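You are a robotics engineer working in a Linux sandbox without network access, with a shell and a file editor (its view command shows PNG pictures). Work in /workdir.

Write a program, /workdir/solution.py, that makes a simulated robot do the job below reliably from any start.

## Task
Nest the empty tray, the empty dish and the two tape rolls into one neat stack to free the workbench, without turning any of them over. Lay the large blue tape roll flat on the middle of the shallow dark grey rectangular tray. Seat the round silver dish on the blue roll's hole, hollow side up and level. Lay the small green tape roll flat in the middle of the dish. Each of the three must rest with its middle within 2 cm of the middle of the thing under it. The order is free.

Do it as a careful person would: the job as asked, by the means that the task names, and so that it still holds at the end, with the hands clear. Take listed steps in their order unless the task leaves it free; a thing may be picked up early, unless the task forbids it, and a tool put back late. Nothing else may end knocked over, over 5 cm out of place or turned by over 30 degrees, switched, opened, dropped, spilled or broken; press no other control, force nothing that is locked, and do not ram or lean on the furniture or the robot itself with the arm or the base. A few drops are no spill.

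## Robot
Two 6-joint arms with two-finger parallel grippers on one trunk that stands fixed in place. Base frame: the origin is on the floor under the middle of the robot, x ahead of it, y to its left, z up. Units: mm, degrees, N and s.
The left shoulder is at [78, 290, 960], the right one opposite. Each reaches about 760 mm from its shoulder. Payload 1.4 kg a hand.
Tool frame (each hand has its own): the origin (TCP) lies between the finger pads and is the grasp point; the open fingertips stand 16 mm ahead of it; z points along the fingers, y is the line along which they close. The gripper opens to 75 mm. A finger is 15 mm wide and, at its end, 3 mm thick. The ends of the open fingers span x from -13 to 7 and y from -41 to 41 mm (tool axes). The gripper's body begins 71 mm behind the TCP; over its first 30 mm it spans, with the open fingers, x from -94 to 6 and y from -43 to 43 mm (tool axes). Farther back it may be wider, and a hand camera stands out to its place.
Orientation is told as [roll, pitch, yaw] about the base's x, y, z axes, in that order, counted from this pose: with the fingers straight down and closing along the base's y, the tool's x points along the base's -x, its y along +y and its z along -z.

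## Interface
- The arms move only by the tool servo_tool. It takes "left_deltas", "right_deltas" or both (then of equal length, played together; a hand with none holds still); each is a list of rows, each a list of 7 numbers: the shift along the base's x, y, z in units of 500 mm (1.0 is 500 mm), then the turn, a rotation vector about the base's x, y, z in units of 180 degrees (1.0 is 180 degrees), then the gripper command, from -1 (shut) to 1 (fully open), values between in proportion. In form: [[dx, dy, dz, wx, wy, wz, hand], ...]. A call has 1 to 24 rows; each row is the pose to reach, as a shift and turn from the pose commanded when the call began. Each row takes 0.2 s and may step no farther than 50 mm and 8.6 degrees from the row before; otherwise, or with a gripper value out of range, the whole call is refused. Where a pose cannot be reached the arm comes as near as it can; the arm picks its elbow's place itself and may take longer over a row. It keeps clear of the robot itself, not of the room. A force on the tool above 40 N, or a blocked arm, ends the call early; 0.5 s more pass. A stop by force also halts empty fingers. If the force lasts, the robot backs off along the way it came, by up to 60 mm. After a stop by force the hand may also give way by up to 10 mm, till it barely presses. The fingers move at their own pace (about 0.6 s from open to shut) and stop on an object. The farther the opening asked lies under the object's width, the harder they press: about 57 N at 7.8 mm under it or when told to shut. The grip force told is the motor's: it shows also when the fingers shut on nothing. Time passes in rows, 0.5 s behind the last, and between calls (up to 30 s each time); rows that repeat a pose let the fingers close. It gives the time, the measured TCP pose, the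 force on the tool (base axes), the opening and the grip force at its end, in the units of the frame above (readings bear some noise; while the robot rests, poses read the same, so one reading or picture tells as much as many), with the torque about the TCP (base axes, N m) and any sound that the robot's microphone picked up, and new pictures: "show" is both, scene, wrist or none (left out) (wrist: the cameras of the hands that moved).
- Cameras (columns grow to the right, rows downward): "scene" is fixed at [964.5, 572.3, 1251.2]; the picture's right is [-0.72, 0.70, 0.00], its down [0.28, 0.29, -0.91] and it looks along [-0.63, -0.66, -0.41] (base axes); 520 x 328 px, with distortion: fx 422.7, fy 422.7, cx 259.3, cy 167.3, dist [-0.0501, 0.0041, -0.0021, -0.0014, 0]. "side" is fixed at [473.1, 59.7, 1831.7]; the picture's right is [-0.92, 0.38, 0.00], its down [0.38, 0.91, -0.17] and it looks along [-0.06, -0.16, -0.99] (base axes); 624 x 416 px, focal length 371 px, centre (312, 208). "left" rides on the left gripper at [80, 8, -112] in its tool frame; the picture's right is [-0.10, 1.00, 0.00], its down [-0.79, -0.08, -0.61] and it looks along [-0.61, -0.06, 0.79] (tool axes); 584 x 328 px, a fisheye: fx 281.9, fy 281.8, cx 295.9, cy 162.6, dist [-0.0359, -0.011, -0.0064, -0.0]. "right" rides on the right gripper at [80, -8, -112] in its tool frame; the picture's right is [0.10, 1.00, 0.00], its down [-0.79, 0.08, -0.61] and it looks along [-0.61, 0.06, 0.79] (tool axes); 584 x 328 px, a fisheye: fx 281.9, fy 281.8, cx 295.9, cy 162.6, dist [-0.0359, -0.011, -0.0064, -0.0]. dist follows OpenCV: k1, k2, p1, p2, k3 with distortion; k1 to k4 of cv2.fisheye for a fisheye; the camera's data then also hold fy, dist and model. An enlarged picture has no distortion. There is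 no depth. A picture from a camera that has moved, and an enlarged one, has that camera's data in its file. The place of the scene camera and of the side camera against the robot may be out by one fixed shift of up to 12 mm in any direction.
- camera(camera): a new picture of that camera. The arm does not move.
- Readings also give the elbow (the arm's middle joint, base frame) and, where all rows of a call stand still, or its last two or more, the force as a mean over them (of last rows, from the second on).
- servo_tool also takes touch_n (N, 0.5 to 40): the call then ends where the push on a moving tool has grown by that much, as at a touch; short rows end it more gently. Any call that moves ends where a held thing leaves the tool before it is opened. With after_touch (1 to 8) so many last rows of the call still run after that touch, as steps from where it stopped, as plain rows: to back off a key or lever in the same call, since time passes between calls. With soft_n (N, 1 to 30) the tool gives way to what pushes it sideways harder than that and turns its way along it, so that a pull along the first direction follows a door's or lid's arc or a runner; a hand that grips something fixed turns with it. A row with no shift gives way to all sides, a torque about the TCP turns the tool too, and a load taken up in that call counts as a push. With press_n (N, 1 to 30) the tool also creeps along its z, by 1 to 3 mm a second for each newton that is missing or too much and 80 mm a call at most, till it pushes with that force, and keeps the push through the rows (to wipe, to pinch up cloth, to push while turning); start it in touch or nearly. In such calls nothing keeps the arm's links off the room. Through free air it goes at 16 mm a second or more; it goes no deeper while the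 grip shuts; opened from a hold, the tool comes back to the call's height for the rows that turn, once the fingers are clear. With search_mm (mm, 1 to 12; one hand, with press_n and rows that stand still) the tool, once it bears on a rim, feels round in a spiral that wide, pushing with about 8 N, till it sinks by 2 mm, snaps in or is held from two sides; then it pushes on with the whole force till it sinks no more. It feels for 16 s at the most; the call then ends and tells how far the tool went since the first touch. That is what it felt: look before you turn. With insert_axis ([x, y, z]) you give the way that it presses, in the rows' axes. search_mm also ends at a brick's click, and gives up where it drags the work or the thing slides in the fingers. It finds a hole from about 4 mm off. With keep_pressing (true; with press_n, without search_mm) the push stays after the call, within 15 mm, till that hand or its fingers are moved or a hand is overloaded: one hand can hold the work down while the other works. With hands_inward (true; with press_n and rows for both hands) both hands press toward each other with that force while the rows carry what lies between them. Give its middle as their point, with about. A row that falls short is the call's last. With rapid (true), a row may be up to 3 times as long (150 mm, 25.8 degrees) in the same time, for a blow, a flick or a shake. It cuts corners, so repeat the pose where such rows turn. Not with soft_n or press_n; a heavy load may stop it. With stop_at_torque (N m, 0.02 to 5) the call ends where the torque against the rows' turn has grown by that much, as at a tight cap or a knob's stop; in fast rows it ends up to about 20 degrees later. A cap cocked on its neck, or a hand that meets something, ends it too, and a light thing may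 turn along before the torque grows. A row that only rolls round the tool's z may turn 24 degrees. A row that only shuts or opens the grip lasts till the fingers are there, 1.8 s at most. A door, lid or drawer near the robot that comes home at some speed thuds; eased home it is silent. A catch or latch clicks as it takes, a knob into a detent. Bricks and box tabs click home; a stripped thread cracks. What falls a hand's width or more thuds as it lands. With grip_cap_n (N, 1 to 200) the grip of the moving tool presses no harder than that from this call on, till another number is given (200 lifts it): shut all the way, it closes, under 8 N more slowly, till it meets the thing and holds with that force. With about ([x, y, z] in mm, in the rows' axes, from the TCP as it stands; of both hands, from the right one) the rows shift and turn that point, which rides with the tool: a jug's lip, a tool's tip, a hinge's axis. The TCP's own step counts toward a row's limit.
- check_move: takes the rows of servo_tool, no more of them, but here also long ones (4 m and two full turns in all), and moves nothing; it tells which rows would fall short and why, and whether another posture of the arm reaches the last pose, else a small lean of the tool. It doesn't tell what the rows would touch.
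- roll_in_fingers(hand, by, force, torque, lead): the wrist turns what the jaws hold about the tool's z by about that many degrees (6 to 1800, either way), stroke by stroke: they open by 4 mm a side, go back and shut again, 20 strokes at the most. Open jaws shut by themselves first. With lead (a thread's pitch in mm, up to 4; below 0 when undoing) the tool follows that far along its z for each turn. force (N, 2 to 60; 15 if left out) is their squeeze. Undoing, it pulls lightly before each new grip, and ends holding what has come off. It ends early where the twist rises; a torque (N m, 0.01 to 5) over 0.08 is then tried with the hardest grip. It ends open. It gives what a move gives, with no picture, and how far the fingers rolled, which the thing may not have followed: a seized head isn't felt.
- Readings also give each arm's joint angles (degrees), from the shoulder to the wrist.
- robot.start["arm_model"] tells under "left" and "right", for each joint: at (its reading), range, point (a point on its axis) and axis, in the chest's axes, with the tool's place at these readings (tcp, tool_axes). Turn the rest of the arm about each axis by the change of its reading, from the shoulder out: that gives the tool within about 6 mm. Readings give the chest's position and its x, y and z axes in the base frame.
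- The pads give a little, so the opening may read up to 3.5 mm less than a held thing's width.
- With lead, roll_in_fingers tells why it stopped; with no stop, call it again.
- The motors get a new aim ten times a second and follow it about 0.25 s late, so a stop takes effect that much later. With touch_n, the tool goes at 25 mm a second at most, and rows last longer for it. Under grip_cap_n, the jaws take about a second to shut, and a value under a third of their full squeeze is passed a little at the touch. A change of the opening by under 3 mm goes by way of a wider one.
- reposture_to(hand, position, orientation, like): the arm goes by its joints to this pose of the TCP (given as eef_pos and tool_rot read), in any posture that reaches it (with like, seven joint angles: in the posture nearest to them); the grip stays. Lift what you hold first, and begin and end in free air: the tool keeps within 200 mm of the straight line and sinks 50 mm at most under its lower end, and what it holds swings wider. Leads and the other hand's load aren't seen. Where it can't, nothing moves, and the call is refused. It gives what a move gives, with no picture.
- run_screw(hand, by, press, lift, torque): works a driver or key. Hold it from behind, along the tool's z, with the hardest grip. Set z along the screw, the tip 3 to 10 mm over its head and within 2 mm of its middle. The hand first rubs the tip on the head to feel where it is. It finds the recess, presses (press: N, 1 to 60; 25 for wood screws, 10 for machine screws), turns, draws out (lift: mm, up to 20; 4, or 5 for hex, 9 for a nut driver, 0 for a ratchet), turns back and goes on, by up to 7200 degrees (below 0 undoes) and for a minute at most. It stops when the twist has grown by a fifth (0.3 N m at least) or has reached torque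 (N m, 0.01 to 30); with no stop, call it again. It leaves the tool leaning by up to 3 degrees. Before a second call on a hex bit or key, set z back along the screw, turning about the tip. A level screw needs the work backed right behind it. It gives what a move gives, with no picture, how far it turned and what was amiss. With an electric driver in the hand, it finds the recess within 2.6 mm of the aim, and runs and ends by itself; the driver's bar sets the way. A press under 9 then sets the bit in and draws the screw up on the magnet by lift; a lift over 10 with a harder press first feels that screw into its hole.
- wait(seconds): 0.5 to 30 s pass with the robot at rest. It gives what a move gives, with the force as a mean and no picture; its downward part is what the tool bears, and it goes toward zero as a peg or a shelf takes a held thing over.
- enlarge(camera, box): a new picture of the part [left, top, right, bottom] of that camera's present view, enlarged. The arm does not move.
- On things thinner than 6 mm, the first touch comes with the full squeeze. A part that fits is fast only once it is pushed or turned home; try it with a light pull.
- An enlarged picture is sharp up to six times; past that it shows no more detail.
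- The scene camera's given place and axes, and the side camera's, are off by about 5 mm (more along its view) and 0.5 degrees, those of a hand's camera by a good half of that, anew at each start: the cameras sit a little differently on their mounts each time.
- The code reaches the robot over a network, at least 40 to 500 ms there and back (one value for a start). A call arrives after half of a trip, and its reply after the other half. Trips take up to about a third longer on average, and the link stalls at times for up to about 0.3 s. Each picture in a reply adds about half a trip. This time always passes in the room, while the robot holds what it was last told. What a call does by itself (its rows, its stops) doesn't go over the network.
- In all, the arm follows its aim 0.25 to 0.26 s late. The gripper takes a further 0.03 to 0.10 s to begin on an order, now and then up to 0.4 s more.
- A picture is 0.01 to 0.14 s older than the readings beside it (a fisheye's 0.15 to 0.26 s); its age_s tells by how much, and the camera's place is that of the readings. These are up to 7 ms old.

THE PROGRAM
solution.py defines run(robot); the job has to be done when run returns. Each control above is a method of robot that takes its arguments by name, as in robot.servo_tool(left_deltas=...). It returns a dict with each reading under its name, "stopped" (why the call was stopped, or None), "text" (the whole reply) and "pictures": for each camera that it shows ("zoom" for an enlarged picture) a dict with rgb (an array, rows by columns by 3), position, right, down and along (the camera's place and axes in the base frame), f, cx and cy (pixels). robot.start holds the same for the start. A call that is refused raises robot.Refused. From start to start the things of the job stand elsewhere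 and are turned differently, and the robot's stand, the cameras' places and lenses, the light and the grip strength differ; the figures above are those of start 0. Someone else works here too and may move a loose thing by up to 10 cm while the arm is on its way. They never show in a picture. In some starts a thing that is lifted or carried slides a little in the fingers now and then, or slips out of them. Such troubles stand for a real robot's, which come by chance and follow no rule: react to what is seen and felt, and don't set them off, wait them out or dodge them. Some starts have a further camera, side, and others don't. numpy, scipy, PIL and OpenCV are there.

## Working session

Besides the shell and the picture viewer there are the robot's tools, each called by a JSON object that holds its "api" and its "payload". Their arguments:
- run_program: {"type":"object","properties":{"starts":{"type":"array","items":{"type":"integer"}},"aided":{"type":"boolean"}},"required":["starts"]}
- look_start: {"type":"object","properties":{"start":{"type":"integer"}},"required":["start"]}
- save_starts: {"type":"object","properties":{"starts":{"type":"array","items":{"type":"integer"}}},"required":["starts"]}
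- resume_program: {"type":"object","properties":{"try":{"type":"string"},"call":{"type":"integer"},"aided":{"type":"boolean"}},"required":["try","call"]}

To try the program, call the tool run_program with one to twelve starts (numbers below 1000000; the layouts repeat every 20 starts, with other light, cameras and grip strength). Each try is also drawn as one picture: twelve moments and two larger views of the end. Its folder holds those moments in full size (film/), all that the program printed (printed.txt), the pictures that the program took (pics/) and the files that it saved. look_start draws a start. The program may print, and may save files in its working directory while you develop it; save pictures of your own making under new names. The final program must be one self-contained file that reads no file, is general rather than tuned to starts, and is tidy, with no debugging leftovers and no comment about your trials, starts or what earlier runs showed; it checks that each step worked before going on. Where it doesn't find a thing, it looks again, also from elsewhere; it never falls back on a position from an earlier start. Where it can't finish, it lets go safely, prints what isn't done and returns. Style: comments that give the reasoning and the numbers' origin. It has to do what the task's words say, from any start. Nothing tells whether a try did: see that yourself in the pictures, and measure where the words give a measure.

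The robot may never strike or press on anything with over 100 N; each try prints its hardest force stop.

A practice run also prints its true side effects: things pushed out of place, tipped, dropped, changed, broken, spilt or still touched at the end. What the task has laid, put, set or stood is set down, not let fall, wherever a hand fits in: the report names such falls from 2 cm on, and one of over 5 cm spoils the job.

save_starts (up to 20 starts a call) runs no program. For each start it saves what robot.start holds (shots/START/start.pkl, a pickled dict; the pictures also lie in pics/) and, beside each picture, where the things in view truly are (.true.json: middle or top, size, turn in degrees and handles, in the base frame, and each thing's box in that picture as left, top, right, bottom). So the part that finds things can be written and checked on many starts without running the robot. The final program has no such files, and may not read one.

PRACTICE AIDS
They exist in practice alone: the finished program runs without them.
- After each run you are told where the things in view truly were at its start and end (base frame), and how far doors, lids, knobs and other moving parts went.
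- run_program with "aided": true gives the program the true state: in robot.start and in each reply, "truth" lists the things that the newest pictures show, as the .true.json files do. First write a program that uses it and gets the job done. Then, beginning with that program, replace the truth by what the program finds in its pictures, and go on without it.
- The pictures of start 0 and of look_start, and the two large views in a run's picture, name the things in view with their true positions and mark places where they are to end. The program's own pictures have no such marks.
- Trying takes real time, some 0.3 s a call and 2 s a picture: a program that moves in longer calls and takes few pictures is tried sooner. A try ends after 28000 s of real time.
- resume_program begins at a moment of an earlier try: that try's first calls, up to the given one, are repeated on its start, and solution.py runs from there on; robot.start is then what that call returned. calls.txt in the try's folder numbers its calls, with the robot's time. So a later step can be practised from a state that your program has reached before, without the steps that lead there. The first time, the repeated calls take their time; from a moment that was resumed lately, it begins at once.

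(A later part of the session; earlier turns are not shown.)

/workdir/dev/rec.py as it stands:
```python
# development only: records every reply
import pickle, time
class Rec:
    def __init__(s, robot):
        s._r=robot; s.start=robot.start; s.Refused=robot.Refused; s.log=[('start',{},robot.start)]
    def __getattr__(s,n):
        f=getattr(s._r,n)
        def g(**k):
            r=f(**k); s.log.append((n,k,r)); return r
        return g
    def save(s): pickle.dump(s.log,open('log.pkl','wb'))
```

```bash
cd /workdir; sed -n 900,1370p dev/main.py
```

```text
        if a is TRAY:
            a, b = b, a
        return self.outside(b, self.where[a].p) < a.radius - 2

    def outside(self, thing, point):
        return thing.outside(*(self.where[thing].inv() @ point)[:2])

    def pile(self, thing):
        """The thing and all that lie over or under it, or over or under those."""
        pile = [thing]
        for member in pile:
            pile += [t for t in self.where if t not in pile and self.overlap(t, member)]
        return sorted(pile, key=STACK.index)

    def look_at_load(self, arm, view):
        """Measures how the held thing sits in the fingers, as it may slide at any time."""
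        thing = arm.held
        fit = view.fit({thing: arm.tool @ arm.grip}, doubt(2, 2, 2, 1))
        support = fit.support if fit else 0
        if support < 0.8:  # it can only shift and swing between the pads
            slid = best_of(view.fit({thing: arm.tool @ Pose([x, 0, 8 + z], turn([0, a, 0]))
                                     @ Pose(-8 * UP) @ arm.grip}, doubt(6, 6, 6, 1))
                           for x, z, a in itertools.product((-7, 0, 7), (0, 7), range(-24, 25, 8)))
            if slid and slid.support > max(support + 0.1, 0.55):
                fit, support = slid, slid.support
        if support < 0.4:  # edge on, half of a roll's outline may show no edge
            raise Setback(f"the {thing.name} is not seen in the fingers")
        arm.grip = arm.tool.inv() @ fit.poses[thing]
        view.hide(fit.poses[thing] @ thing.corners())

    def anchor(self, arm, view, pile, within):
        """Finds the part of pile that is known to lie level at a known height, fitted as one.
        It shows how far the arm's readings are off. Returns False if it is not there."""
        level = [t for t in pile if t in self.flat]
        if not level:
            return True
        first, known = level[0], self.where[level[0]]
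        covariance = arm.doubt(known.p) + doubt(within / 6, 0, 0, 0)
        poses = {t: self.where[t] for t in level + pile}
        fit = self.locate(view, poses, within, covariance)
        if len(level) < len(pile):  # the whole pile is easier to find, the level part is truer
            shift = (fit.poses[first].p - known.p) * [1, 1, 0] if fit else np.zeros(3)
            view.cover = self.where | {t: pose.moved(shift) for t, pose in poses.items()}
            fit = self.locate(view, {t: view.cover[t] for t in level}, 10 if fit else within, covariance) or fit
            view.cover = self.where
        if not fit:
            return False
        seen, believed = fit.poses[first], arm.tool
        lean = swing(UP, seen.R[:, 2])
        off = np.r_[seen.p[2] - known.p[2], lean[:2], turn_of(turn(-lean) @ seen.R @ known.R.T)[2]]
        # The tray's heading shows the hand's, unless someone has moved the tray.
        unmoved = first is TRAY and off[3] ** 2 < 10 * covariance[5, 5] and norm(seen.p - known.p) < 45
        arm.correct(seen.p, off if unmoved else off[:3], fit.spread)
        view.camera = arm.tool @ arm.mount
        self.lay(first, arm.tool @ believed.inv() @ seen, known.p[2])
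        self.where.update(carried(poses, first, self.where[first]))
        return True

    def look(self, arm, target, within):
        """Measures target's pile, which may have been moved by so many mm, with the hand's
        camera. Returns whether target is there."""
        view = arm.view(self.where)
        if arm.held:
            self.look_at_load(arm, view)
        pile = self.pile(target)
        if not self.anchor(arm, view, pile, within):
            return False
        if self.flat & set(pile):
            within = 30
        there = {}
        for thing in pile[::-1]:  # then each by itself, from the top down
            pose = self.where[thing]
            if thing not in self.flat:
                fit = self.locate_loose(view, thing, [pose], within, arm.doubt(pose.p) + doubt(8, 4, 4, 3))
                there[thing] = bool(fit)
                if fit:
                    self.where[thing] = fit.poses[thing] if thing is TRAY else without_spin(fit.poses[thing])
            elif len(pile) > 1 and (fit := view.fit({thing: pose}, doubt(3, 1, 0.5, 1))):
                there[thing] = fit.support > 0.45 or fit.seen < 0.35
                if fit.merit > 0.7 and fit.seen > 0.35:
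                    self.lay(thing, fit.poses[thing], pose.p[2])
        return there.get(target, True)

    def judge(self, thing):
        """Decides from its measured pose whether thing lies level, and on what."""
        pose, pile = self.where[thing], self.pile(thing)
        z = max((self.where[t].p[2] + t.seat for t in pile if t in self.flat
                 and self.outside(t, pose.p) < 0 and self.where[t].p[2] < pose.p[2] + 5), default=BENCH)
        if thing is TRAY or len(pile) == 1 and pose.tilt < 12:
            self.lay(thing, pose, BENCH)
        # Caught on the tray's rim, the blue roll leans by 5 degrees or more, the others by 10.
        elif pose.tilt < (3.2 if thing is BLUE else 6) and abs(pose.p[2] - z) < 8:
            self.lay(thing, pose, z)

    def seat(self, thing):
        """Where the middle of thing's foot belongs."""
        return self.where[UNDER[thing]].p + UNDER[thing].seat * UP

    def seated(self, thing):
        """20 mm off the middle are allowed; 4 of them are kept for the measurement."""
        if not {thing, UNDER[thing]} <= self.flat:
            return False
        off = self.where[thing].p - self.seat(thing)
        return norm(off[:2]) < 16 and abs(off[2]) < 1

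    def inspect(self, thing):
        """Measures with an empty hand how thing has come to lie."""
        arm = self.nearest_arm(self.where[thing].p)
        self.overlook(arm, self.where[thing].p, 125)
        if not self.look(arm, thing, 130):
            self.lose(thing)
            raise Setback(f"the {thing.name} is not where it was")
        unjudged = set(self.pile(thing)) - self.flat
        for member in sorted(unjudged, key=lambda t: (t is not TRAY, self.where[t].p[2])):
            self.judge(member)
        if unjudged == set(self.pile(thing)):  # only now is there a known height to show the arm's error
            self.look(arm, thing, 60)

    # ---- choosing poses

    def gap(self, points, but):
        return min((t.gap(*(pose.inv() @ points).T).min() for t, pose in self.where.items()
                    if t is not but), default=100)

    def pose_cost(self, arm, thing, at, tool, opening):
        """How awkward it is to hold thing, lying at at, with this tool pose; inf if it can't be."""
        if arm.posture(tool)[0] > 1.7:  # out of the question, whatever the joints' offsets
            return np.inf
        strain = max(arm.strain(tool), arm.strain(drawn_out(tool, 28)))
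        if strain > 1:
            return np.inf
        points = tool @ HAND.points(opening)
        gap = self.gap(points, thing)
        # Tall things may stand behind the work, so the hand's body keeps to the near side.
        behind = (tool @ HAND.body)[:, 0].max() - at.p[0] - 60
        if gap < 0 or points[:, 2].min() < BENCH + 1 or behind > 60:
            return np.inf
        # Poses like one at which the hand was blocked before are shunned.
        tried = sum(np.exp(-norm((tool - pose) / np.repeat((100, 15), 3)) ** 2) for pose in arm.blocked)
        return (2 * strain ** 2 + 3 * strain ** 8 + 3 * ramp(gap, 12, 0) ** 2
                + 2 * ramp(behind, 0, 60) ** 2 + 2 * tried)

    def best_heading(self, arm, thing, at, hold, opening, near=None):
        """(cost, heading) of the best way round to have thing at at, held with the grasp hold."""
        options = []
        for heading in range(-176, 180, 8):
            cost = self.pose_cost(arm, thing, at, spun(at, heading) @ hold, opening)
            options.append((cost + 0.3 * (abs(heading - (near or 0)) / 120) ** 2, heading))
        return min(options)

    def best_landing(self, arm, thing, point, hold, near):
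        """The same for setting it down at point."""
        for lean in sorted({0, thing.grip.give}):
            at = Pose(point + np.radians(lean) * thing.foot * UP, arm.leaned(point, lean))
            cost, heading = self.best_heading(arm, thing, at, hold, thing.grip.release, near)
            if cost < np.inf:
                break
        return cost + 1.5 * lean, heading

    def opening_for(self, thing):
        return thing.grip.opening if len(self.pile(thing)) == 1 else thing.grip.release

    def plan_with(self, arm, hold, thing, start, goal):
        """The plan for one arm and grasp; its cost is that of both ends."""
        cost, heading = self.best_heading(arm, thing, start, hold, self.opening_for(thing))
        if cost < np.inf:
            cost += self.best_landing(arm, thing, goal, hold, heading)[0]
        # The camera looks down best with the hand nearly upright.
        tilt = np.degrees(np.arcsin(hold.R[0, 2]))
        return Plan(cost + ((tilt - 10) / 30) ** 2, arm, hold, heading, goal)

    def plan(self, thing, start, goal):
        """The best arm and grasp to take thing from the pose start to the point goal, or None."""
        sides = (-1, 1) if thing.grip.radius else (1,)
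        tilts = (*range(-30, 31, 10), *range(34, 55, 4))
        best = min((self.plan_with(arm, grasp(thing, side, tilt), thing, start, goal)
                    for arm, side, tilt in itertools.product(self.arms, sides, tilts)), key=lambda p: p.cost)
        return best if best.cost < np.inf else None

    def free_spots(self, thing, near):
        """Points on the bench with room for thing, the best first: bare wood, and near."""
        spots = box(range(340, 641, 20), range(-300, 301, 20), (BENCH,))
        disc = np.concatenate([r * thing.radius * Round.out[::3] for r in (0.3, 0.7, 1, 1.3)])
        bare = np.max([sample(view.colours["wood"], view.project(spots[:, None] + disc))
                       for view in self.views], axis=0).mean(1)
        spots = spots[np.argsort(norm((spots - near)[:, :2]) + 3000 * (1 - bare))]
        return [spot for spot in spots if self.has_room(thing, spot, 30)]

    def has_room(self, thing, point, margin):
        return all(t is thing or self.outside(t, point) > thing.radius + margin for t in self.where)

    def lift_needed(self, arm, tool, opening):
        """How much higher the hand and its load must be to pass safely over everything."""
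        points, margin = HAND.points(opening), CLEAR
        if arm.held:
            margin = 20 + 8 * arm.held.weight  # the arm's height is known by now, but for its sag
            load = arm.held.corners()[::3]
            points = np.r_[points, arm.grip @ load, arm.grip @ (load * [0.4, 0.4, 1])]
        points = tool @ points
        floor = np.full(len(points), BENCH)
        for thing, pose in self.where.items():
            over = thing.outside(*(pose.inv() @ np.c_[points[:, :2], floor]).T[:2]) < 20
            floor[over] = np.maximum(floor[over], (pose @ thing.corners())[:, 2].max())
        return (floor + margin - points[:, 2]).max()

    def vantage(self, arm, tool, things, opening):
        """A clear pose near tool, turned the same way, from which the camera sees the things."""
        view = arm.masked_view(Pose(), opening)
        if arm.held:
            view.hide(arm.grip @ arm.held.corners())
        room = ramp(cv2.distanceTransform(view.free.astype(np.uint8), cv2.DIST_L2, 3), 0, 25)
        eye = tool @ arm.mount.p + 60 * UP
        outlines = [self.where[t] @ np.concatenate([e[0] for e in t.edges(self.where[t].inv() @ eye)])
                    for t in things]
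        out = arm.outward(tool.p)
        options = []
        for back, aside in itertools.product(range(-20, 141, 20), range(-80, 81, 20)):
            low = tool.moved(aside * np.cross(UP, out) - back * out)
            if low.p[0] > tool.p[0] + 15:  # tall things may stand behind the work
                continue
            if arm.held is GREEN and 0 < np.hypot(back, aside) < 110:  # on the rim it would tumble
                continue
            least = self.lift_needed(arm, low, opening)
            for more in (0,) if arm.held else (0, 20, 45):  # a load is kept low
                pose = low.moved((max(least, 0) + more) * UP)
                share = np.mean([np.sqrt(sample(room, view.project(pose.inv() @ o)[None])).mean()
                                 for o in outlines])
                options.append((share - norm(pose.p - tool.p) / 500
                                - 5 * max(0, arm.strain(pose) - 0.88), pose))
        return max(options, key=lambda o: o[0])[1]

    # ---- acting

    def travel(self, arm, goal, opening):
        """Takes the hand to goal over everything on the way, with the other arm out of it."""
        for other in self.arms:
            if other is not arm:
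                self.park(other)
        arm.parked = False
        self.fly(arm, goal, opening)
        arm.settle(arm.within_reach(goal), 6)

    def fly(self, arm, goal, opening):
        """Goes straight to goal, but higher wherever something lies under the way or just beside it."""
        if not arm.held:
            arm.opening = opening
        path = [arm.tool] + [arm.within_reach(pose) for pose in between(arm.tool, goal, 25)]
        need = [pose.p[2] + self.lift_needed(arm, pose, opening) for pose in path]
        raised = [pose.moved(max(0, max(need[max(i - 1, 0):i + 2]) - pose.p[2]) * UP)
                  for i, pose in enumerate(path)]
        arm.follow(raised + [goal], 30 if arm.held else 40)

    def park(self, arm):
        """Beside its own shoulder, clear of the other arm and of the bench."""
        if not arm.parked:
            sign = np.sign(arm.base[1])
            self.fly(arm, Pose(arm.base + [190, sign * 130, 20], turn(sign * 20 * UP) @ DOWN), 75)
            arm.parked = True

    def pick(self, thing, plan):
        """Grips and lifts thing. The jaws' opening and then the camera tell whether it is held."""
        arm, grip = plan.arm, thing.grip
        opening = self.opening_for(thing)

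        def target():
            return spun(self.where[thing], plan.heading) @ plan.grasp

        def look(within):
            before = self.where[thing].p
            if not self.look(arm, thing, within):
                self.lose(thing)
                raise Setback(f"the {thing.name} is not where it was")
            if norm(self.where[thing].p - before) > min(within / 2, 25):
                raise Setback(f"the {thing.name} lies elsewhere than planned")

        self.travel(arm, self.vantage(arm, target(), self.pile(thing), opening), opening)
        look(130)
        if self.plan_with(arm, plan.grasp, thing, self.where[thing], plan.goal).cost > plan.cost + 1.2:
            raise Setback(f"the {arm.side} arm reaches less far than planned")
        arm.follow([drawn_out(target(), grip.depth + 28)], 20)
        # The readings' error changes on the way down, so the aim is checked with the fingertips
        # just over the thing and again round it.
        for by in (grip.depth + 8, 0):
            arm.ease(drawn_out(target(), by), -way_out(target()), 12 if by else 8)
            for _ in range(3):
                look(30)
                if norm(arm.tool.p - drawn_out(target(), by).p) < 3.5:
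                    break
                arm.settle(drawn_out(target(), by), 2)
        arm.set_opening(0)
        arm.held, arm.grip = thing, arm.tool.inv() @ spun(self.where.pop(thing), plan.heading)
        arm.slipped = False
        self.flat.discard(thing)
        # The pads give by up to 3.5 mm, and a flat finger bridges a hollow wall by as much.
        if not -6 < arm.width - grip.width < 9:
            raise Setback(f"the fingers do not hold the {thing.name}")
        arm.follow([arm.tool.moved(24 * UP)], 10)
        self.look_at_load(arm, arm.view(self.where))

    def placing_pose(self, arm, plan, heading, point):
        """The tool pose that has the load level with its foot at point, as it sits in the
        fingers now. A nearly stretched arm holds its height badly, so there the load leans instead."""
        R = turn(heading * UP) @ plan.grasp.R
        R = turn(swing(R @ arm.grip.R[:, 2], UP)) @ R
        options = []
        for lean in range(arm.held.grip.give + 1):
            leaned = arm.leaned(point, lean) @ R
            tool = Pose(point + np.radians(lean) * arm.held.foot * UP - leaned @ arm.grip.p, leaned)
            options.append((max(arm.strain(tool), 0.75), lean, tool))
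        return min(options)[2]

    def approach(self, arm, tool, under):
        """Carries the load towards tool until the camera shows the thing it is to lie on. If
        that has been moved out of sight, it looks from farther back and from either side."""
        pose = self.vantage(arm, tool, [under], arm.width)
        out = arm.outward(pose.p)
        for back, aside in ((0, 0), (60, 0), (40, 70), (40, -70)):
            self.travel(arm, pose.moved(back * (0.5 * UP - out) + aside * np.cross(UP, out)), arm.width)
            if self.look(arm, under, 130):
                return
        self.unchecked.append(under)
        raise Setback(f"the {under.name} is not seen where it was")

    def place(self, thing, plan):
        """Centres the load by camera just over its seat, lowers it and lets go once it is down."""
        arm, under = plan.arm, UNDER[thing]
        hover = under.height - under.seat + 8  # 8 mm over the rim

        def target(height):
            return self.placing_pose(arm, plan, heading, self.seat(thing) + height * UP)

        def miss():
            return arm.tool @ arm.grip.p - self.seat(thing)

        for _ in range(4):
            before = self.seat(thing)
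            cost, heading = self.best_landing(arm, thing, before, plan.grasp, plan.heading)
            if cost == np.inf:
                raise Setback(f"this grip does not reach the {under.name}")
            self.approach(arm, target(0), under)
            if norm(self.seat(thing) - before) > 25:
                continue
            if arm.strain(target(0)) > 1.1:  # a load that swings in the fingers shortens the reach
                raise Setback(f"the {thing.name} has to be gripped anew")
            arm.follow([target(hover + 12)], 15)
            arm.ease(target(hover), -UP, 6)
            for _ in range(4):
                seen = self.look(arm, under, 30)
                if not (seen and 2.5 < norm(miss()[:2]) < 15):
                    break
                arm.settle(target(hover), 1.8)
            if not seen or norm(miss()[:2]) > 8:
                continue
            arm.ease(target(-0.5), -UP, 4)
            lowest = (arm.tool @ arm.grip @ thing.corners())[:, 2].min()
            if lowest - self.seat(thing)[2] < 4:  # on a rim it would be 10 mm too high
                self.let_go(arm)
                return
            arm.follow([arm.tool.moved(hover * UP)], 10)
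        raise Setback(f"the {thing.name} would not go down on the {under.name}")

    def let_go(self, arm):
        """Opens no wider than needed and slides the fingers out; the thing is then due for a look."""
        thing = arm.held
        self.where[thing] = without_spin(arm.tool @ arm.grip)
        self.unchecked.append(thing)
        arm.held = None
        arm.set_opening(thing.grip.release)
        arm.follow([drawn_out(arm.tool, thing.grip.depth + 16)], 8)

    def set_down(self, plan, spots):
        """Puts the load on the bench, at the first of these spots that the grip reaches."""
        arm = plan.arm
        for spot in spots:
            cost, heading = self.best_landing(arm, arm.held, spot, plan.grasp, plan.heading)
            if cost < np.inf:
                self.travel(arm, self.placing_pose(arm, plan, heading, spot + CLEAR * UP), arm.width)
                break
        # The bench is not measured here, so the hand sinks until its reading stops following.
        arm.ease(arm.tool.moved(-100 * UP), -UP)
        arm.follow([arm.tool.moved(UP)])
        self.let_go(arm)

    def shift(self, thing, plan, spot=None):
        """Takes thing to its seat, or to spot on the bench. The hand ends empty in any case."""
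        origin = np.array([*self.where[thing].p[:2], BENCH])
        try:
            self.pick(thing, plan)
            if spot is None:
                self.place(thing, plan)
            else:
                self.set_down(plan, [spot])
        except Setback:
            self.recover(thing, plan, origin)
            raise

    def recover(self, thing, plan, origin):
        """Sets down what the hand still holds, or notes where it was lost, and rises."""
        arm = plan.arm
        for _ in range(3):
            if arm.held and not arm.slipped and arm.width > thing.grip.width - 6:
                back = [origin] if self.has_room(thing, origin, 5) else []
                try:
                    self.set_down(plan, back + self.free_spots(thing, origin))
                    return
                except Setback as setback:
                    print(f"While setting the {thing.name} down: {setback}")
        if arm.held:
            self.last[thing], arm.held = arm.tool @ arm.grip, None
            arm.set_opening(thing.grip.release)
        arm.follow([drawn_out(arm.tool, 30)], 10)

    def step(self, thing):
        """Brings thing nearer to being seated."""
        goal = self.seat(thing)
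        later = STACK[STACK.index(thing) + 1:]
        cover = [t for t in later if self.outside(t, goal) < thing.radius - 5
                 or self.overlap(t, thing) and self.where[t].p[2] > self.where[thing].p[2]]
        options = []
        if cover:
            thing = max(cover, key=lambda t: self.where[t].p[2])
        elif plan := self.plan(thing, self.where[thing], goal):
            options.append((plan.cost, plan, None))
        # If it is in the way, or no one grip reaches both ends well, it goes where both arms reach.
        if not options or plan.cost > 4.5:
            for spot in self.free_spots(thing, np.array([500, 0, BENCH]))[:40:4]:
                first = self.plan(thing, self.where[thing], spot)
                second = first if cover or not first else self.plan(thing, Pose(spot), goal)
                if second:
                    options.append((max(first.cost, second.cost) + 2, first, spot))
                if len(options) == 4:
                    break
        if not options:
            self.unchecked += [thing, TRAY]  # a closer look may show more room
            raise Setback(f"no grip takes the {thing.name} where it has to go")
        self.shift(thing, *min(options, key=lambda o: o[0])[1:])

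    def undone(self):
        return [thing for thing in UNDER if not self.seated(thing)]

    def run(self):
        for thing in STACK:
            if pose := self.scan(thing, 0.8):  # what is less sure is sought with more care
                self.lay(thing, pose, BENCH)
        for _ in range(16):  # four rounds do the job; the rest are for slips and moved things
            try:
                for _ in range(2):  # the second search knows the arms' errors from the first
                    self.find_missing()
                if self.missing():
                    print("Not found: " + ", ".join(thing.name for thing in self.missing()))
                    break
                while self.unchecked:
                    self.inspect(self.unchecked.pop())
                if not self.undone():
                    break
                self.step(self.undone()[0])
            except Setback as setback:
                print(f"Looking again: {setback}")
        for arm in self.arms:
            try:
                self.park(arm)
            except Setback as setback:
                print(f"The {arm.side} arm is not parked: {setback}")
        for thing in self.undone():
            print(f"Not done: the {thing.name} is not seated on the {UNDER[thing].name}.")
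        if not self.undone():
            print("The stack is complete.")


def run(robot):
    Job(robot).run()
```

```bash
cd /workdir; cat dev/ed.py; cat dev/k1.py; cat dev/k3.py; cat dev/d.sh; ls runs | tail -30; cat dev/wrapper.py
```

```text
s=open('/workdir/dev/main.py').read()
def rep(a,b,n=1):
    global s
    assert s.count(a)==n,(s.count(a),a)
    s=s.replace(a,b)
def cut(a,b,new):
    global s
    assert s.count(a)==1,(s.count(a),a)
    i=s.index(a); j=s.index(b,i); s=s[:i]+new+s[j:]
def save(): open('/workdir/dev/main.py','w').write(s)
# replay of looks from snaps with the present main.py
import sys, glob, pickle, numpy as np, cv2, importlib, os
M=importlib.import_module(os.environ.get('MOD','main'))
globals().update({k:v for k,v in vars(M).items() if not k.startswith('__')})
T={t.name:t for t in STACK}
N={TRAY:'antistatic tray',BLUE:'masking tape',DISH:'screw dish',GREEN:'insulating tape'}
class R0:
    class Refused(Exception): pass
def cases(d,calls=None):
    log=pickle.load(open(d+'/log.pkl','rb')); snaps=pickle.load(open(d+'/snaps.pkl','rb'))
    r=R0(); r.start=log[0][2]; j=Job(r)
    for s in snaps:
        if calls and s['call'] not in calls or s['call']>=len(log) or 'offsets' not in s: continue
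        rep=log[s['call']][2]
        if s['side'] not in rep.get('pictures',{}) or rep['stopped']: continue
        a=j.arms[s['side']=='right']; a.note(rep); a.offsets=s['offsets']; a.spread=s['P']; a.mount=Pose(*s['mount']); a.mount_support=1
        a.held=T.get(s['held']); a.grip=s['grip'] and Pose(*s['grip']); a.picture=rep['pictures'][s['side']]
        a.send=lambda *x,rep=rep,**k:rep
        j.where={T[n]:Pose(*p) for n,p in s['where'].items()}; j.flat={T[n] for n in s['flat']}
        yield s,j,a,rep
if __name__=='__main__':
    rows=[]
    for s,j,a,rep in cases(sys.argv[1],set(map(int,sys.argv[2:]))):
        v=a.view(j.where); rgb=cv2.GaussianBlur(a.picture['rgb'].astype('f4'),(0,0),0.7)+4
        print(s['call'],'wood',v.wood(rgb).round()-4)
        g=lambda c:np.dstack([(v.colours[c]*255).astype('u1')]*3)
        rows.append(np.hstack([a.picture['rgb'][:,:,::-1],g(os.environ.get('C','silver')),g('dark')]))
    cv2.imwrite('a.png',np.vstack(rows))
# replay looks, optionally overexposed: k3.py RED dirs...
from k1 import *
from multiprocessing import Pool
red=float(sys.argv[1])
def one(d):
    out=[]; gain={}
    for s,j,a,rep in cases(d):
        if red:
            if a.side not in gain:
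                v=View(a.picture); gain[a.side]=red/(v.wood(a.picture['rgb'].astype('f4'))[0])
            rep['pictures'][a.side]=dict(a.picture,rgb=np.clip(a.picture['rgb']*gain[a.side],0,255).astype('u1'))
        t=T[s['target']]; fits=[]; loc=Job.locate
        j.locate=lambda *x,**k:(fits.append(loc(j,*x,**k)),fits[-1])[1]
        try: ok=j.look(a,t,130 if s['fresh'] else 30)
        except Setback as e: ok=None
        out.append((d[8:],s['call'],t.name,ok,fits[0].support if fits and fits[0] else 0,a.tool.inv()@j.where[t].p))
    return out
if __name__=='__main__':
    D=sum(Pool(2).map(one,sys.argv[2:]),[])
    pickle.dump(D,open('k3_%s_%d.pkl'%(M.__name__,red),'wb'))
    for n in T:
        x=[r for r in D if r[2]==n]
        if x: print(M.__name__,red,n,len(x),'fail',sum(not r[3] for r in x),'noload',sum(r[3] is None for r in x),'support',np.percentile([r[4] for r in x],[0,5,50]).round(2))
#!/bin/bash
# d.sh RUN from to width : compact diag
awk -v a=${2:-0} -v b=${3:-99999} '$1>=a && $1<=b' /workdir/runs/$1/diag.txt | grep -v -E "  load| scan" | sed -E "s/([0-9]{2,3})\.[0-9]/\1/g; s/ look +/ /; s/ t0\.0//g; s/ t0( |$)/ /g; s/ z780//g; s/ 780\]/]/g; s/'//g; s/\]t0T/]T/g; s/  +/ /g; s/ lean / /; s/ at \[[^]]*\]//" | cut -c1-${4:-200}
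026_start212
026_start232
026_start252
026_start272
026_start32
026_start52
026_start72
027_start212
027_start25
027_start32
027_start35
028_start201
028_start213
028_start230
028_start35
029_start2010
029_start2111
029_start2212
029_start2313
029_start2414
029_start2515
029_start2616
029_start2717
029_start2818
029_start2919
030_start2010
030_start2212
031_start2010
032_start2010
033_start2010
import sys; sys.path.insert(0,'/workdir/dev')
from hook import run
```

```bash
cd /workdir; ls runs/029_start2212 runs/030_start2212 | head -40; cat runs/029_start2212/printed.txt; ls runs/029_start2212/pics | tail -12; cat dev/hook.py
```

```text
runs/029_start2212:
calls.txt
film
film.png
pics
printed.txt
solution.py

runs/030_start2212:
calls.txt
diag.txt
film
film.png
log.pkl
moves.txt
o003.png
o006.png
o010.png
o015.png
o018.png
o034.png
o035.png
o039.png
o043.png
o048.png
o053.png
o056.png
o062.png
o064.png
o066.png
o071.png
o076.png
o079.png
o081.png
o086.png
o093.png
o095.png
o099.png
o103.png
o108.png
Looking again: the blue roll is not where it was
Looking again: the green roll would not go down on the dish
Looking again: stopped in row 9 (left hand): the held thing left the tool; the commanded pose is now the measured one
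Looking again: the green roll lies elsewhere than planned
The stack is complete.
258_left.json
258_left.png
262_left.json
262_left.png
264_left.json
264_left.png
269_left.json
269_left.png
272_left.json
272_left.png
286_left.json
286_left.png
# development wrapper: diagnostics around main.py
import sys, time, traceback
import numpy as np, cv2
import main as M
from rec import Rec
N={M.TRAY:'antistatic tray',M.BLUE:'masking tape',M.DISH:'screw dish',M.GREEN:'insulating tape'}
def f(v): return '['+' '.join('%.1f'%x for x in np.ravel(v))+']'
def run(robot):
    R=Rec(robot)
    import os
    if os.path.exists('/workdir/dev/noside'): R.start=dict(R.start,pictures={k:v for k,v in R.start['pictures'].items() if k!='side'})
    out=open('diag.txt','w')
    def P(*a): print(len(R.log)-1,*a,file=out,flush=True)
    def truth(t):
        for x in R.log[-1][2].get('truth',[]):
            if x['name']==N[t]: return 'T%s z%d t%s'%(f(x['centre'][:2]),x['foot_top_z'][0],x.get('tilt'))
        return ''
    def draw(arm,items):
        v=M.View(arm.picture,arm.tool@arm.mount); im=arm.picture['rgb'][:,:,::-1].copy()
        for t,p in items:
            for e in t.edges(p.inv()@v.camera.p):
                for u in v.project(p@e[0]): cv2.circle(im,tuple((u*8).round().astype(int)),6,(0,0,255),-1,cv2.LINE_AA,3)
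        cv2.imwrite('o%03d.png'%(len(R.log)-1),im)
    def wrap(cls,name,after=None,before=None):
        g=getattr(cls,name); g=getattr(g,'orig',g)
        def w(s,*a,**k):
            if before: before(s,*a,**k)
            r=g(s,*a,**k)
            if after: after(s,r,*a,**k)
            return r
        w.orig=g; setattr(cls,name,w)
    fits=[]
    wrap(M.Job,'locate',lambda s,x,view,guess,*a,**k:fits.append(('+'.join(t.name[:1] for t in guess),x)))
    def look(s,ok,arm,target,within):
        d=lambda t,p:'%s %s t%.1f %s'%(t.name[:2],f(p.p),p.tilt,truth(t))
        P(' look',arm.side[0],'F' if within>50 else 'C','' if ok else 'NO','de'+f((arm.tool-arm._t0)[2:]),' '.join('%s:%s'%(n,'%d/%d/%.1f'%(x.support*100,x.seen*100,x.surprise) if x else '-') for n,x in fits),'|',d(target,s.where[target]),('| H '+d(arm.held,arm.tool@arm.grip)) if arm.held else '')
        draw(arm,[(t,s.where[t]) for t in s.pile(target)]+([(arm.held,arm.tool@arm.grip)] if arm.held else []))
    snaps=[]
    def snap(s,arm,target,doubt,*a):
        fits.clear(); arm._t0=arm.tool; pp=lambda p:p and (p.p.copy(),p.R.copy())
        snaps.append(dict(call=len(R.log),side=arm.side,target=target.name,fresh=doubt>50,P=arm.spread,offsets=arm.offsets,where={t.name:pp(p) for t,p in s.where.items()},flat=[t.name for t in s.flat],mount=pp(arm.mount),held=arm.held and arm.held.name,grip=pp(arm.grip)))
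    wrap(M.Job,'look',look,snap)
    def load(s,r,arm,view):
        x=arm.masked_view(arm.tool,arm.width).fit({arm.held:arm.tool@arm.grip},M.doubt(1,1,1,1))
        P('  load',f(arm.grip.p),f(arm.grip.R[:,2]*57.3),'w',arm.width,'s%.2f v%.2f'%(x.support,x.seen) if x else ''); draw(arm,[(arm.held,arm.tool@arm.grip)])
    wrap(M.Job,'look_at_load',load)
    wrap(M.Arm,'view',lambda s,r,c:draw(s,[]))
    wrap(M.Job,'scan',lambda s,r,t,*a:P('scan',t.name[:2],r and f(r.p),truth(t)))
    wrap(M.Job,'survey',lambda s,r,*a:P('survey',f(a),{t.name[:2]:f(p.p)+'t%.0f'%p.tilt+truth(t) for t,p in s.where.items() if t not in s.flat}))
    wrap(M.Job,'shift',before=lambda s,t,p,spot=None:P('SHIFT',t.name,p.arm.side,'cost %.1f'%p.cost,'lean',f(M.angles(p.grasp.R)),'at',f(p.grasp.p),'head',p.heading,spot))
    wrap(M.Job,'let_go',before=lambda s,arm:P(' let go',f(M.angles(arm.tool.R)),'strain %.2f'%arm.posture(arm.reading)[0],'trim',f((arm.aim-arm.reading)[:3]),'F',R.log[-1][2].get(arm.side+'_wrist_force')))
    mv=open('moves.txt','w')
    def fb(s,poses,*a): s._from=s.tool
    wrap(M.Arm,'follow',lambda s,r,poses,*a:print(len(R.log)-1,s.side[0],sys._getframe(2).f_code.co_name,'by',f((poses[-1]-s._from)[:3]),'miss',f(s.tool-poses[-1]),'st %.2f'%s.posture(s.aim)[0],f(s.sag),'OUT' if 'out of reach' in R.log[-1][2]['text'] else '',file=mv,flush=True),fb)
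    def sb(s,*a): Exception.__init__(s,*a); P('SETBACK',*a)
    M.Setback.__init__=sb
    send0=getattr(M.Arm.send,'orig',M.Arm.send); M.Arm.send=send0
    if os.path.exists('/workdir/dev/drop'):
        J=[]; wrap(M.Job,'run',before=lambda s:J.append(s))
        rng=np.random.default_rng(int(abs(sum(R.start['left_eef_pos']))*10))
        todo={t:rng.uniform(25,110) for t in M.UNDER}; todo[M.GREEN]=rng.choice([15,125,150])
        def send(s,aims,show='none'):
            t=s.held
            if t in todo and M.UNDER[t] in J[0].where:
                k=[i for i,a in enumerate(aims) if M.norm((a@s.grip.p-J[0].seat(t))[:2])<todo[t]]
                if k:
                    send0(s,aims[:k[0]+1]); P('DROP',t.name,'%.0f'%todo.pop(t))
                    s.opening=min(75,t.grip.width+25); send0(s,[s.aim]*4); s.slipped=True
                    raise M.Setback('dropped')
            return send0(s,aims,show)
        send.orig=send0; M.Arm.send=send
    rng2=np.random.default_rng(int(abs(sum(R.start['right_eef_pos']))*10)); done=set()
    def fool(s,thing,plan):
        if thing in done or not os.path.exists('/workdir/dev/fool'): return
        done.add(thing); pile=s.pile(M.TRAY); a=rng2.uniform(0,6.28); d=rng2.uniform(30,100)
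        v=d*np.array([np.cos(a),np.sin(a),0]); o=plan.arm.outward(s.where[M.TRAY].p)
        if s.best_landing(plan.arm,thing,s.seat(thing)+v,plan.grasp,plan.heading)[0]==np.inf: v=-v
        s.where.update(M.carried({t:s.where[t] for t in pile},M.TRAY,s.where[M.TRAY].moved(v,[0,0,rng2.uniform(-25,25)]))); P('FOOL',f(v))
    wrap(M.Job,'place',before=fool)
    if os.path.exists('/workdir/dev/blind'):
        o=M.Job.scan.orig; M.Job.scan=lambda s,t,l:None; M.Job.scan.orig=o
    wrap(M.Job,'locate_loose',lambda s,x,view,t,g,w,c:w==200 and x and P('   found',t.name,f(x.poses[t].p),'%d/%d/%.1f'%(x.support*100,x.seen*100,x.surprise),truth(t)))
    t0=time.process_time()
    try: M.run(R)
    except Exception as e: traceback.print_exc(file=out); print('CRASH',repr(e)[:200])
    finally: P('cpu %.0f'%(time.process_time()-t0)); R.save(); import pickle; pickle.dump(snaps,open('snaps.pkl','wb'))
```

```bash
cd /workdir/dev; ./d.sh 030_start2212 0 999 190; cat ../runs/030_start2212/moves.txt | cut -c1-130 | sed -n 1,70p
```

```text
3 l F de[-2.8 1.1 0.2 -3.4] t:95/62/0.6 | tr [696 31] T[694 34] 
3 SHIFT blue roll right cost 1.0 [0.0 -38 0.0] head -16 [ 500. -100. 780.]
6 r F de[-4.4 0.2 2.0 -0.1] b:96/100/0.6 | bl [658 -199] T[654 -200] 
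10 r C de[0.4 0.0 0.1 0.2] b:98/91/0.3 | bl [656 -198] T[654 -200] 
15 r C de[-0.2 0.0 -0.0 -0.0] b:94/82/0.1 | bl [656 -197] T[654 -200] 
30 let go [0.2 -38 -16] strain 0.00 trim [-3.4 -2.1 -6.0] F [-2.9, -0.8, 1.2]
34 r F de[0.0 -0.0 -0.0 0.0] b:98/85/0.3 | bl [501 -97 779] t0.4 T[501 -101] 
35 r F de[0.3 0.2 -0.1 0.3] b:98/85/0.3 | bl [501 -96] T[501 -101] 
35 SHIFT blue roll left cost 4.9 [0.0 -50 0.0] head -24 None
39 l F de[-2.6 1.5 -0.1 -0.3] b:91/97/1.2 | bl [498 -108] T[501 -101] 
43 l C de[-0.0 0.1 -0.1 0.1] b:94/92/0.5 | bl [500 -105] T[501 -101] 
48 l C de[0.5 -0.0 -0.1 0.0] b:93/96/0.5 | bl [500 -105] T[501 -101] 
53 l C de[0.2 0.0 0.0 0.0] b:79/96/0.4 | bl [500 -106] T[501 -101] 
57 SETBACK stopped in row 12 (left hand): the held thing left the tool; the commanded pose is now the measured one
62 found blue roll [628 -38 790] 97/71/2.2 T[622 -36] z779 t11
62 survey [700 28 835] {bl: [628 -38 790]t11T[622 -36] z779 t11}
64 l F de[-0.8 0.0 0.1 0.2] t+b:98/162/0.8 t:93/46/0.4 b:96/100/0.6 | bl [622 -40 792] t11 T[622 -36] z779 t11 
64 SHIFT blue roll left cost 4.1 [0.0 -54 0.0] head -64 None
66 l F de[1.3 -0.0 -0.6 -0.2] t+b:82/181/1.1 t:90/76/1.0 b:83/100/1.3 | bl [621 -35 798] t11 T[622 -36] z779 t11 
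71 l C de[0.8 0.2 -0.2 0.1] t+b:96/137/0.8 t:78/19/0.6 b:95/100/0.3 | bl [621 -34 797] t11 T[622 -36] z779 t11 
76 l C de[-0.9 0.4 0.3 0.2] t+b:92/105/1.3 t:79/34/1.1 b:100/81/0.3 | bl [620 -33 796] t12 T[621 -35] z777 t12 
81 l F de[-3.5 -0.4 1.4 -0.1] t:91/83/1.5 | tr [693 33] T[694 34] | H bl [711 100 836] t1.9 T[714 100] z832 t2
86 l C de[-1.8 0.0 0.3 -0.0] t:100/56/0.7 | tr [692 32] T[694 34] | H bl [691 33 799] t0.6 T[695 36] z799 t1
88 let go [-0.0 -52 -47] strain 0.67 trim [6.1 -1.5 -2.8] F [-8.8, 4.1, 1.0]
93 l F de[1.1 -0.3 0.3 -0.1] t+b:90/154/0.6 t:87/47/0.8 b:96/93/0.4 | bl [695 35 787] t0.8 T[694 37] z786 
93 SHIFT dish left cost 1.2 [-31 -18 5.6] head 8 None
95 l F de[0.3 0.1 0.2 0.0] d:73/100/0.3 | di [557 205] T[555 204] 
99 l C de[-0.6 -0.1 0.0 -0.0] d:80/90/0.4 | di [556 203] T[555 204] 
103 l C de[-0.1 0.0 -0.0 -0.0] d:75/93/0.4 | di [556 203] T[555 204] 
108 l C de[-0.5 -0.0 0.1 0.0] d:75/82/0.1 | di [556 203] T[555 204] 
113 l F de[-2.7 0.0 -0.0 -0.6] t+b:90/83/0.6 | bl [697 34 786] T[694 37] z786 | H di [684 14 836] t0.8 T[685 16] z834 t1
117 l C de[-0.3 0.1 0.1 0.1] t+b:93/68/0.3 | bl [698 36 786] T[694 37] z786 | H di [696 35 817] t0.7 T[695 34] z815 t1
119 l C de[0.6 -0.0 -0.2 0.0] t+b:88/72/0.3 | bl [698 37 786] T[694 37] z786 | H di [699 38 819] t0.2 T[698 36] z817 t1
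124 let go [-28 -20 60] strain 0.71 trim [4.6 2.6 1.6] F [-5.6, 3.4, -1.2]
128 l F de[0.3 -0.1 -0.1 0.3] t+b+d:80/141/0.1 t+b:88/89/0.2 d:91/52/0.4 | di [698 31 810] t0.4 T[699 37] z811 
128 SHIFT green roll left cost 10 [0.0 -50 0.0] head 0 None
130 l F de[-0.0 -0.1 0.1 -0.0] g:98/100/0.3 | gr [439 38] T[439 44] 
134 l C de[0.3 -0.1 -0.0 -0.0] g:91/100/0.3 | gr [438 38] T[439 44] 
138 l C de[-0.0 -0.0 0.0 -0.0] g:73/94/0.1 | gr [439 38] T[439 44] 
143 l F de[-0.6 -0.0 0.2 -0.0] t+b+d:95/100/0.4 | di [699 36 811] T[699 37] z811 | H gr [699 32 856] t0.3 T[696 35] z856 t3
148 l C de[-1.3 0.0 0.2 -0.1] t+b+d:93/135/0.5 | di [698 35 811] T[699 37] z811 | H gr [698 36 837] t1.6 T[695 40] z837 t3
154 let go [0.1 -54 -24] strain 0.61 trim [0.9 1.7 -9.6] F [9.2, -3.6, 0.4]
159 l F de[2.0 -0.2 -0.4 0.1] t+b+d+g:74/253/1.0 t+b+d:93/147/0.9 g:91/86/0.5 | gr [698 35 816] t1.8 T[697 41] z817 
160 cpu 44
1 r fly by [-17.0 24.6 -25.6] miss [0.2 -0.4 -0.4 0.1 -0.0 0.1] st 0.50 [0.0 -0.0 -0.0 0.0 -0.0 0.1] 
2 l fly by [214.6 -21.7 -102.4] miss [2.1 -0.9 0.7 -0.1 -0.7 0.1] st 0.90 [0.0 0.0 -0.0 0.2 -0.1 0.0] 
4 l fly by [-273.0 316.5 77.1] miss [-1.9 -1.1 -1.6 -0.2 0.4 -0.1] st 0.53 [0.0 0.0 -0.2 0.2 -0.1 0.0] 
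5 r fly by [377.1 133.5 -153.9] miss [0.0 0.2 0.3 0.2 -0.2 -0.2] st 0.00 [0.0 0.0 -0.0 0.1 -0.0 -0.0] 
7 r pick by [13.1 53.6 27.1] miss [-0.8 -0.4 0.4 0.1 0.3 0.3] st 0.22 [0.1 0.0 -0.0 -0.1 -0.1 0.0] 
8 r ease by [0.8 0.4 -12.0] miss [-0.3 0.5 0.4 -0.1 -0.2 -0.1] st 0.16 [0.0 0.1 -0.1 0.0 -0.1 0.0] 
9 r ease by [0.3 -0.5 -8.8] miss [-0.6 -0.7 -1.5 -0.2 0.3 -0.2] st 0.14 [0.0 0.0 -0.1 0.0 -0.1 0.0] 
11 r ease by [-1.7 0.9 -8.0] miss [-2.0 -0.8 -4.8 -0.2 0.3 0.2] st 0.07 [0.0 0.0 -0.2 0.2 -0.1 0.1] 
12 r ease by [2.0 0.8 -8.0] miss [1.5 0.1 2.9 0.3 -0.4 -0.3] st 0.06 [0.0 0.1 -0.2 0.2 -0.1 0.0] 
13 r ease by [-1.5 -0.1 -8.0] miss [-0.0 0.4 0.2 0.2 -0.1 -0.2] st 0.03 [0.0 0.1 -0.2 0.2 -0.1 0.0] 
14 r ease by [0.0 -0.4 -1.3] miss [-1.6 -0.0 -1.7 -0.1 0.3 0.0] st 0.03 [0.0 0.1 -0.2 0.2 -0.1 0.0] 
17 r pick by [0.0 0.0 24.0] miss [-1.5 0.2 -4.6 -0.1 0.6 -0.1] st 0.11 [0.0 -0.1 -0.2 0.1 -0.1 0.0] 
19 r fly by [-153.5 98.9 10.4] miss [1.0 1.1 -0.0 -0.4 -0.0 0.2] st 0.00 [-0.0 -0.2 -0.1 0.0 -0.0 0.1] 
20 r ease by [0.0 0.0 -5.0] miss [-1.1 -0.5 0.6 0.2 -0.2 -0.0] st 0.00 [-0.0 -0.1 -0.1 0.1 -0.0 0.1] 
21 r ease by [1.1 0.5 -5.0] miss [-2.4 -1.6 -3.1 -0.3 0.5 -0.4] st 0.00 [-0.0 -0.2 -0.1 0.1 0.0 0.1] 
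22 r ease by [2.4 1.6 -5.0] miss [2.1 0.5 3.1 0.1 -0.4 0.1] st 0.00 [-0.0 -0.1 -0.1 0.1 0.0 0.1] 
23 r ease by [-2.1 -0.5 -5.0] miss [0.8 -0.5 -0.2 -0.1 0.0 -0.0] st 0.00 [-0.0 -0.1 -0.1 0.1 0.0 0.1] 
24 r ease by [-0.8 0.5 -5.0] miss [-1.4 -0.4 0.6 -0.2 0.4 0.0] st 0.00 [-0.0 -0.1 -0.1 -0.0 0.0 0.1] 
25 r ease by [1.4 0.4 -5.0] miss [-0.7 -0.1 0.4 -0.1 0.0 0.0] st 0.00 [-0.0 -0.1 -0.1 -0.1 0.0 0.1] 
26 r ease by [0.7 0.1 -5.0] miss [2.3 1.4 4.0 0.4 -0.7 0.1] st 0.00 [-0.0 -0.0 -0.1 0.0 0.0 0.1] 
27 r ease by [-2.3 -1.4 -5.0] miss [2.4 1.2 4.5 0.6 -0.8 -0.2] st 0.00 [-0.0 0.1 -0.1 0.0 -0.0 0.1] 
28 r ease by [-2.4 -1.2 -5.0] miss [2.1 1.7 5.0 0.5 -0.8 -0.1] st 0.00 [-0.0 0.2 -0.1 0.0 -0.0 0.1] 
29 r ease by [-2.1 -1.7 -5.0] miss [2.3 1.0 4.9 0.5 -0.8 -0.1] st 0.00 [-0.0 0.2 -0.1 0.1 -0.0 0.1] 
30 r set_down by [0.0 0.0 1.0] miss [0.5 -0.5 -0.6 0.1 -0.0 -0.0] st 0.00 [-0.0 0.2 -0.1 0.1 -0.0 0.1] 
32 r let_go by [-0.0 -0.1 36.0] miss [-0.8 0.5 -3.2 -0.4 0.4 0.3] st 0.00 [-0.0 0.1 -0.1 0.0 -0.0 0.1] 
33 r fly by [14.7 40.8 72.6] miss [-0.3 -0.3 0.6 0.2 0.1 -0.3] st 0.59 [0.0 0.1 -0.0 -0.0 -0.1 0.0] 
36 r fly by [-250.4 -329.9 74.1] miss [-1.0 0.1 -0.6 -0.3 0.5 0.2] st 0.44 [-0.1 0.1 -0.1 -0.0 0.1 -0.0] 
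38 l fly by [185.5 -607.6 -154.2] miss [-1.2 0.7 0.4 0.0 0.3 0.2] st 0.00 [0.0 0.1 -0.2 0.1 -0.1 0.1] 
40 l pick by [41.1 29.3 25.3] miss [-0.6 1.9 -6.0 0.6 0.2 -0.0] st 0.00 [0.0 -0.0 -0.3 0.1 -0.1 0.0] 
41 l ease by [0.6 -1.9 -12.0] miss [1.4 -3.0 8.5 -0.9 -0.6 -0.1] st 0.00 [0.0 0.1 -0.3 0.2 -0.1 0.1] 
42 l ease by [-1.4 3.0 -10.5] miss [-1.5 1.1 -6.7 0.6 0.5 -0.2] st 0.00 [0.0 0.0 -0.3 0.2 -0.1 0.0] 
44 l settle by [3.3 0.9 6.8] miss [-0.8 -0.1 -4.8 0.3 0.4 0.0] st 0.00 [0.0 -0.1 -0.2 0.1 -0.1 0.1] 
45 l settle by [0.8 0.1 4.8] miss [0.3 -0.9 2.3 -0.1 -0.1 0.0] st 0.00 [0.0 -0.1 -0.2 0.1 -0.1 0.1] 
46 l settle by [-0.3 0.9 -2.3] miss [-1.3 1.9 -2.8 0.2 0.2 -0.1] st 0.00 [0.0 -0.1 -0.3 0.2 -0.1 0.1] 
47 l settle by [1.3 -1.9 2.8] miss [-0.5 0.0 -0.4 0.0 0.0 -0.0] st 0.00 [0.0 -0.1 -0.3 0.1 -0.1 0.1] 
49 l ease by [0.5 0.6 -8.0] miss [1.3 -2.8 6.7 -0.7 -0.6 -0.0] st 0.00 [0.0 0.0 -0.2 0.2 -0.1 0.1] 
50 l ease by [-1.3 2.8 -8.0] miss [-1.2 1.0 -2.9 0.2 0.3 -0.0] st 0.00 [0.0 -0.0 -0.3 0.2 -0.1 0.1] 
51 l ease by [1.2 -1.0 -8.0] miss [-0.4 1.2 -1.3 0.3 0.1 -0.1] st 0.00 [0.0 -0.0 -0.3 0.2 -0.1 0.1] 
52 l ease by [0.4 -1.2 -6.6] miss [-0.6 0.7 -0.0 0.3 0.2 -0.1] st 0.00 [0.0 -0.0 -0.3 0.1 -0.1 0.1] 
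55 l pick by [0.0 0.0 24.0] miss [0.4 -0.1 -3.7 0.3 0.2 -0.1] st 0.00 [0.0 -0.2 -0.2 0.0 -0.1 0.0] 
59 l recover by [-0.4 -0.3 30.0] miss [0.7 0.1 5.3 -0.2 -0.4 -0.0] st 0.89 [0.0 -0.1 -0.1 -0.0 -0.1 0.0] 
60 l fly by [-173.0 119.2 81.6] miss [-0.9 -2.7 6.3 -0.4 -0.6 -0.5] st 0.89 [0.1 0.0 0.1 -0.2 -0.0 0.0] 
61 l settle by [0.9 2.7 -6.3] miss [1.1 -0.0 2.9 -0.3 -0.4 0.1] st 0.87 [0.1 0.1 0.1 -0.2 -0.0 0.0] 
63 l fly by [-2.2 -72.6 -71.1] miss [0.7 0.0 4.3 -0.3 -0.4 0.0] st 0.90 [0.1 0.1 0.2 -0.2 -0.0 0.0] 
65 l fly by [-12.8 -34.1 -72.1] miss [-1.8 -1.5 3.1 -0.1 0.1 -0.1] st 0.00 [0.2 0.3 0.2 -0.4 -0.1 0.1] 
67 l pick by [91.1 -65.6 14.9] miss [-1.1 -0.5 0.5 -0.3 -0.3 -0.6] st 0.11 [0.2 0.4 0.0 -0.2 0.1 -0.0] 
68 l ease by [3.0 1.4 -11.6] miss [1.8 -1.7 2.1 -0.1 -0.2 0.3] st 0.12 [0.2 0.3 0.1 -0.2 0.0 0.0] 
69 l ease by [-0.3 2.4 -10.7] miss [-0.6 -0.5 0.9 0.0 -0.1 0.0] st 0.07 [0.2 0.4 0.0 -0.2 0.0 0.0] 
70 l ease by [0.6 0.5 -0.9] miss [-0.2 0.1 0.3 0.1 -0.0 0.1] st 0.09 [0.2 0.4 0.0 -0.2 0.0 0.0] 
72 l ease by [1.3 0.9 -7.8] miss [-0.8 -0.4 0.3 -0.1 -0.0 -0.0] st 0.09 [0.2 0.4 0.0 -0.2 0.0 0.0] 
73 l ease by [2.1 1.0 -7.7] miss [-1.3 1.2 -2.5 0.2 0.5 -0.1] st 0.09 [0.2 0.4 0.0 -0.2 0.0 0.0] 
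74 l ease by [3.1 -0.3 -7.6] miss [0.2 -0.9 2.7 -0.2 -0.2 0.0] st 0.09 [0.2 0.4 0.0 -0.2 0.0 0.0] 
75 l ease by [0.6 1.3 -7.3] miss [1.1 0.0 -0.1 0.2 -0.3 -0.2] st 0.09 [0.2 0.4 0.0 -0.2 0.0 -0.0] 
78 l pick by [0.0 0.0 24.0] miss [-1.5 1.3 -4.2 0.2 0.4 0.0] st 0.15 [0.2 0.4 -0.0 -0.2 0.0 -0.0] 
80 l fly by [104.1 122.0 33.2] miss [-0.9 -0.4 0.0 -0.1 0.2 0.1] st 0.68 [0.2 0.4 -0.0 -0.2 0.0 0.0] 
82 l place by [-17.9 -66.9 -20.7] miss [0.0 -0.6 0.0 -0.3 -0.3 -0.4] st 0.76 [0.2 0.4 -0.2 -0.1 0.1 -0.0] 
83 l ease by [-0.0 0.6 -6.0] miss [1.8 -0.9 5.1 -0.4 -0.7 0.1] st 0.75 [0.2 0.5 -0.2 -0.1 0.1 0.0] 
84 l ease by [-1.8 0.9 -6.0] miss [-0.3 -0.8 0.5 -0.0 0.1 0.1] st 0.75 [0.2 0.5 -0.2 -0.1 0.1 0.0] 
85 l ease by [0.3 0.8 -5.6] miss [-1.0 0.4 -1.6 -0.0 0.2 0.1] st 0.73 [0.2 0.5 -0.2 -0.0 0.1 0.0] 
87 l ease by [-0.1 -1.3 -4.0] miss [-2.6 1.4 -8.2 0.2 0.8 0.0] st 0.68 [0.2 0.5 -0.3 0.1 0.2 0.0] 
88 l ease by [2.6 -1.4 -2.6] miss [-0.8 1.0 1.0 0.3 0.3 0.1] st 0.69 [0.2 0.5 -0.3 -0.1 0.1 0.0] 
90 l let_go by [-0.1 -0.1 36.0] miss [-0.3 0.1 -3.2 0.1 0.1 -0.0] st 0.75 [0.2 0.4 -0.3 -0.0 0.1 0.0] 
91 l fly by [-136.1 101.2 63.8] miss [2.6 -2.8 15.9 -0.9 -2.1 -0.5] st 0.90 [0.2 0.6 -0.2 0.0 0.2 -0.1] 
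92 l settle by [-2.6 2.8 -15.9] miss [-1.3 1.5 -2.2 0.3 0.6 0.1] st 0.90 [0.2 0.5 -0.2 -0.0 0.2 -0.1] 
94 l fly by [8.1 228.2 -72.2] miss [-1.0 0.4 1.6 0.2 -0.3 0.2] st 0.00 [0.2 0.7 -0.3 0.1 0.1 -0.0] 
96 l pick by [12.7 -46.5 10.6] miss [-3.7 -1.1 -3.4 -0.1 0.8 0.0] st 0.00 [0.2 0.7 -0.4 0.1 0.1 -0.0] 
97 l ease by [4.8 -6.7 -9.6] miss [-1.0 0.2 2.9 -0.1 -0.3 -0.1] st 0.00 [0.2 0.8 -0.5 0.1 0.1 -0.0] 
98 l ease by [1.4 -2.6 -7.0] miss [-0.1 -0.1 -2.7 0.1 0.0 0.3] st 0.00 [0.2 0.8 -0.5 0.2 0.1 -0.0] 
100 l settle by [-0.5 -2.4 3.3] miss [-0.4 0.6 -2.6 -0.1 0.2 0.2] st 0.00 [0.2 0.7 -0.5 0.2 0.1 -0.0] 
101 l settle by [0.4 -0.6 2.6] miss [-1.1 -0.7 -2.7 -0.0 0.4 -0.1] st 0.00 [0.2 0.7 -0.5 0.2 0.1 -0.0] 
```

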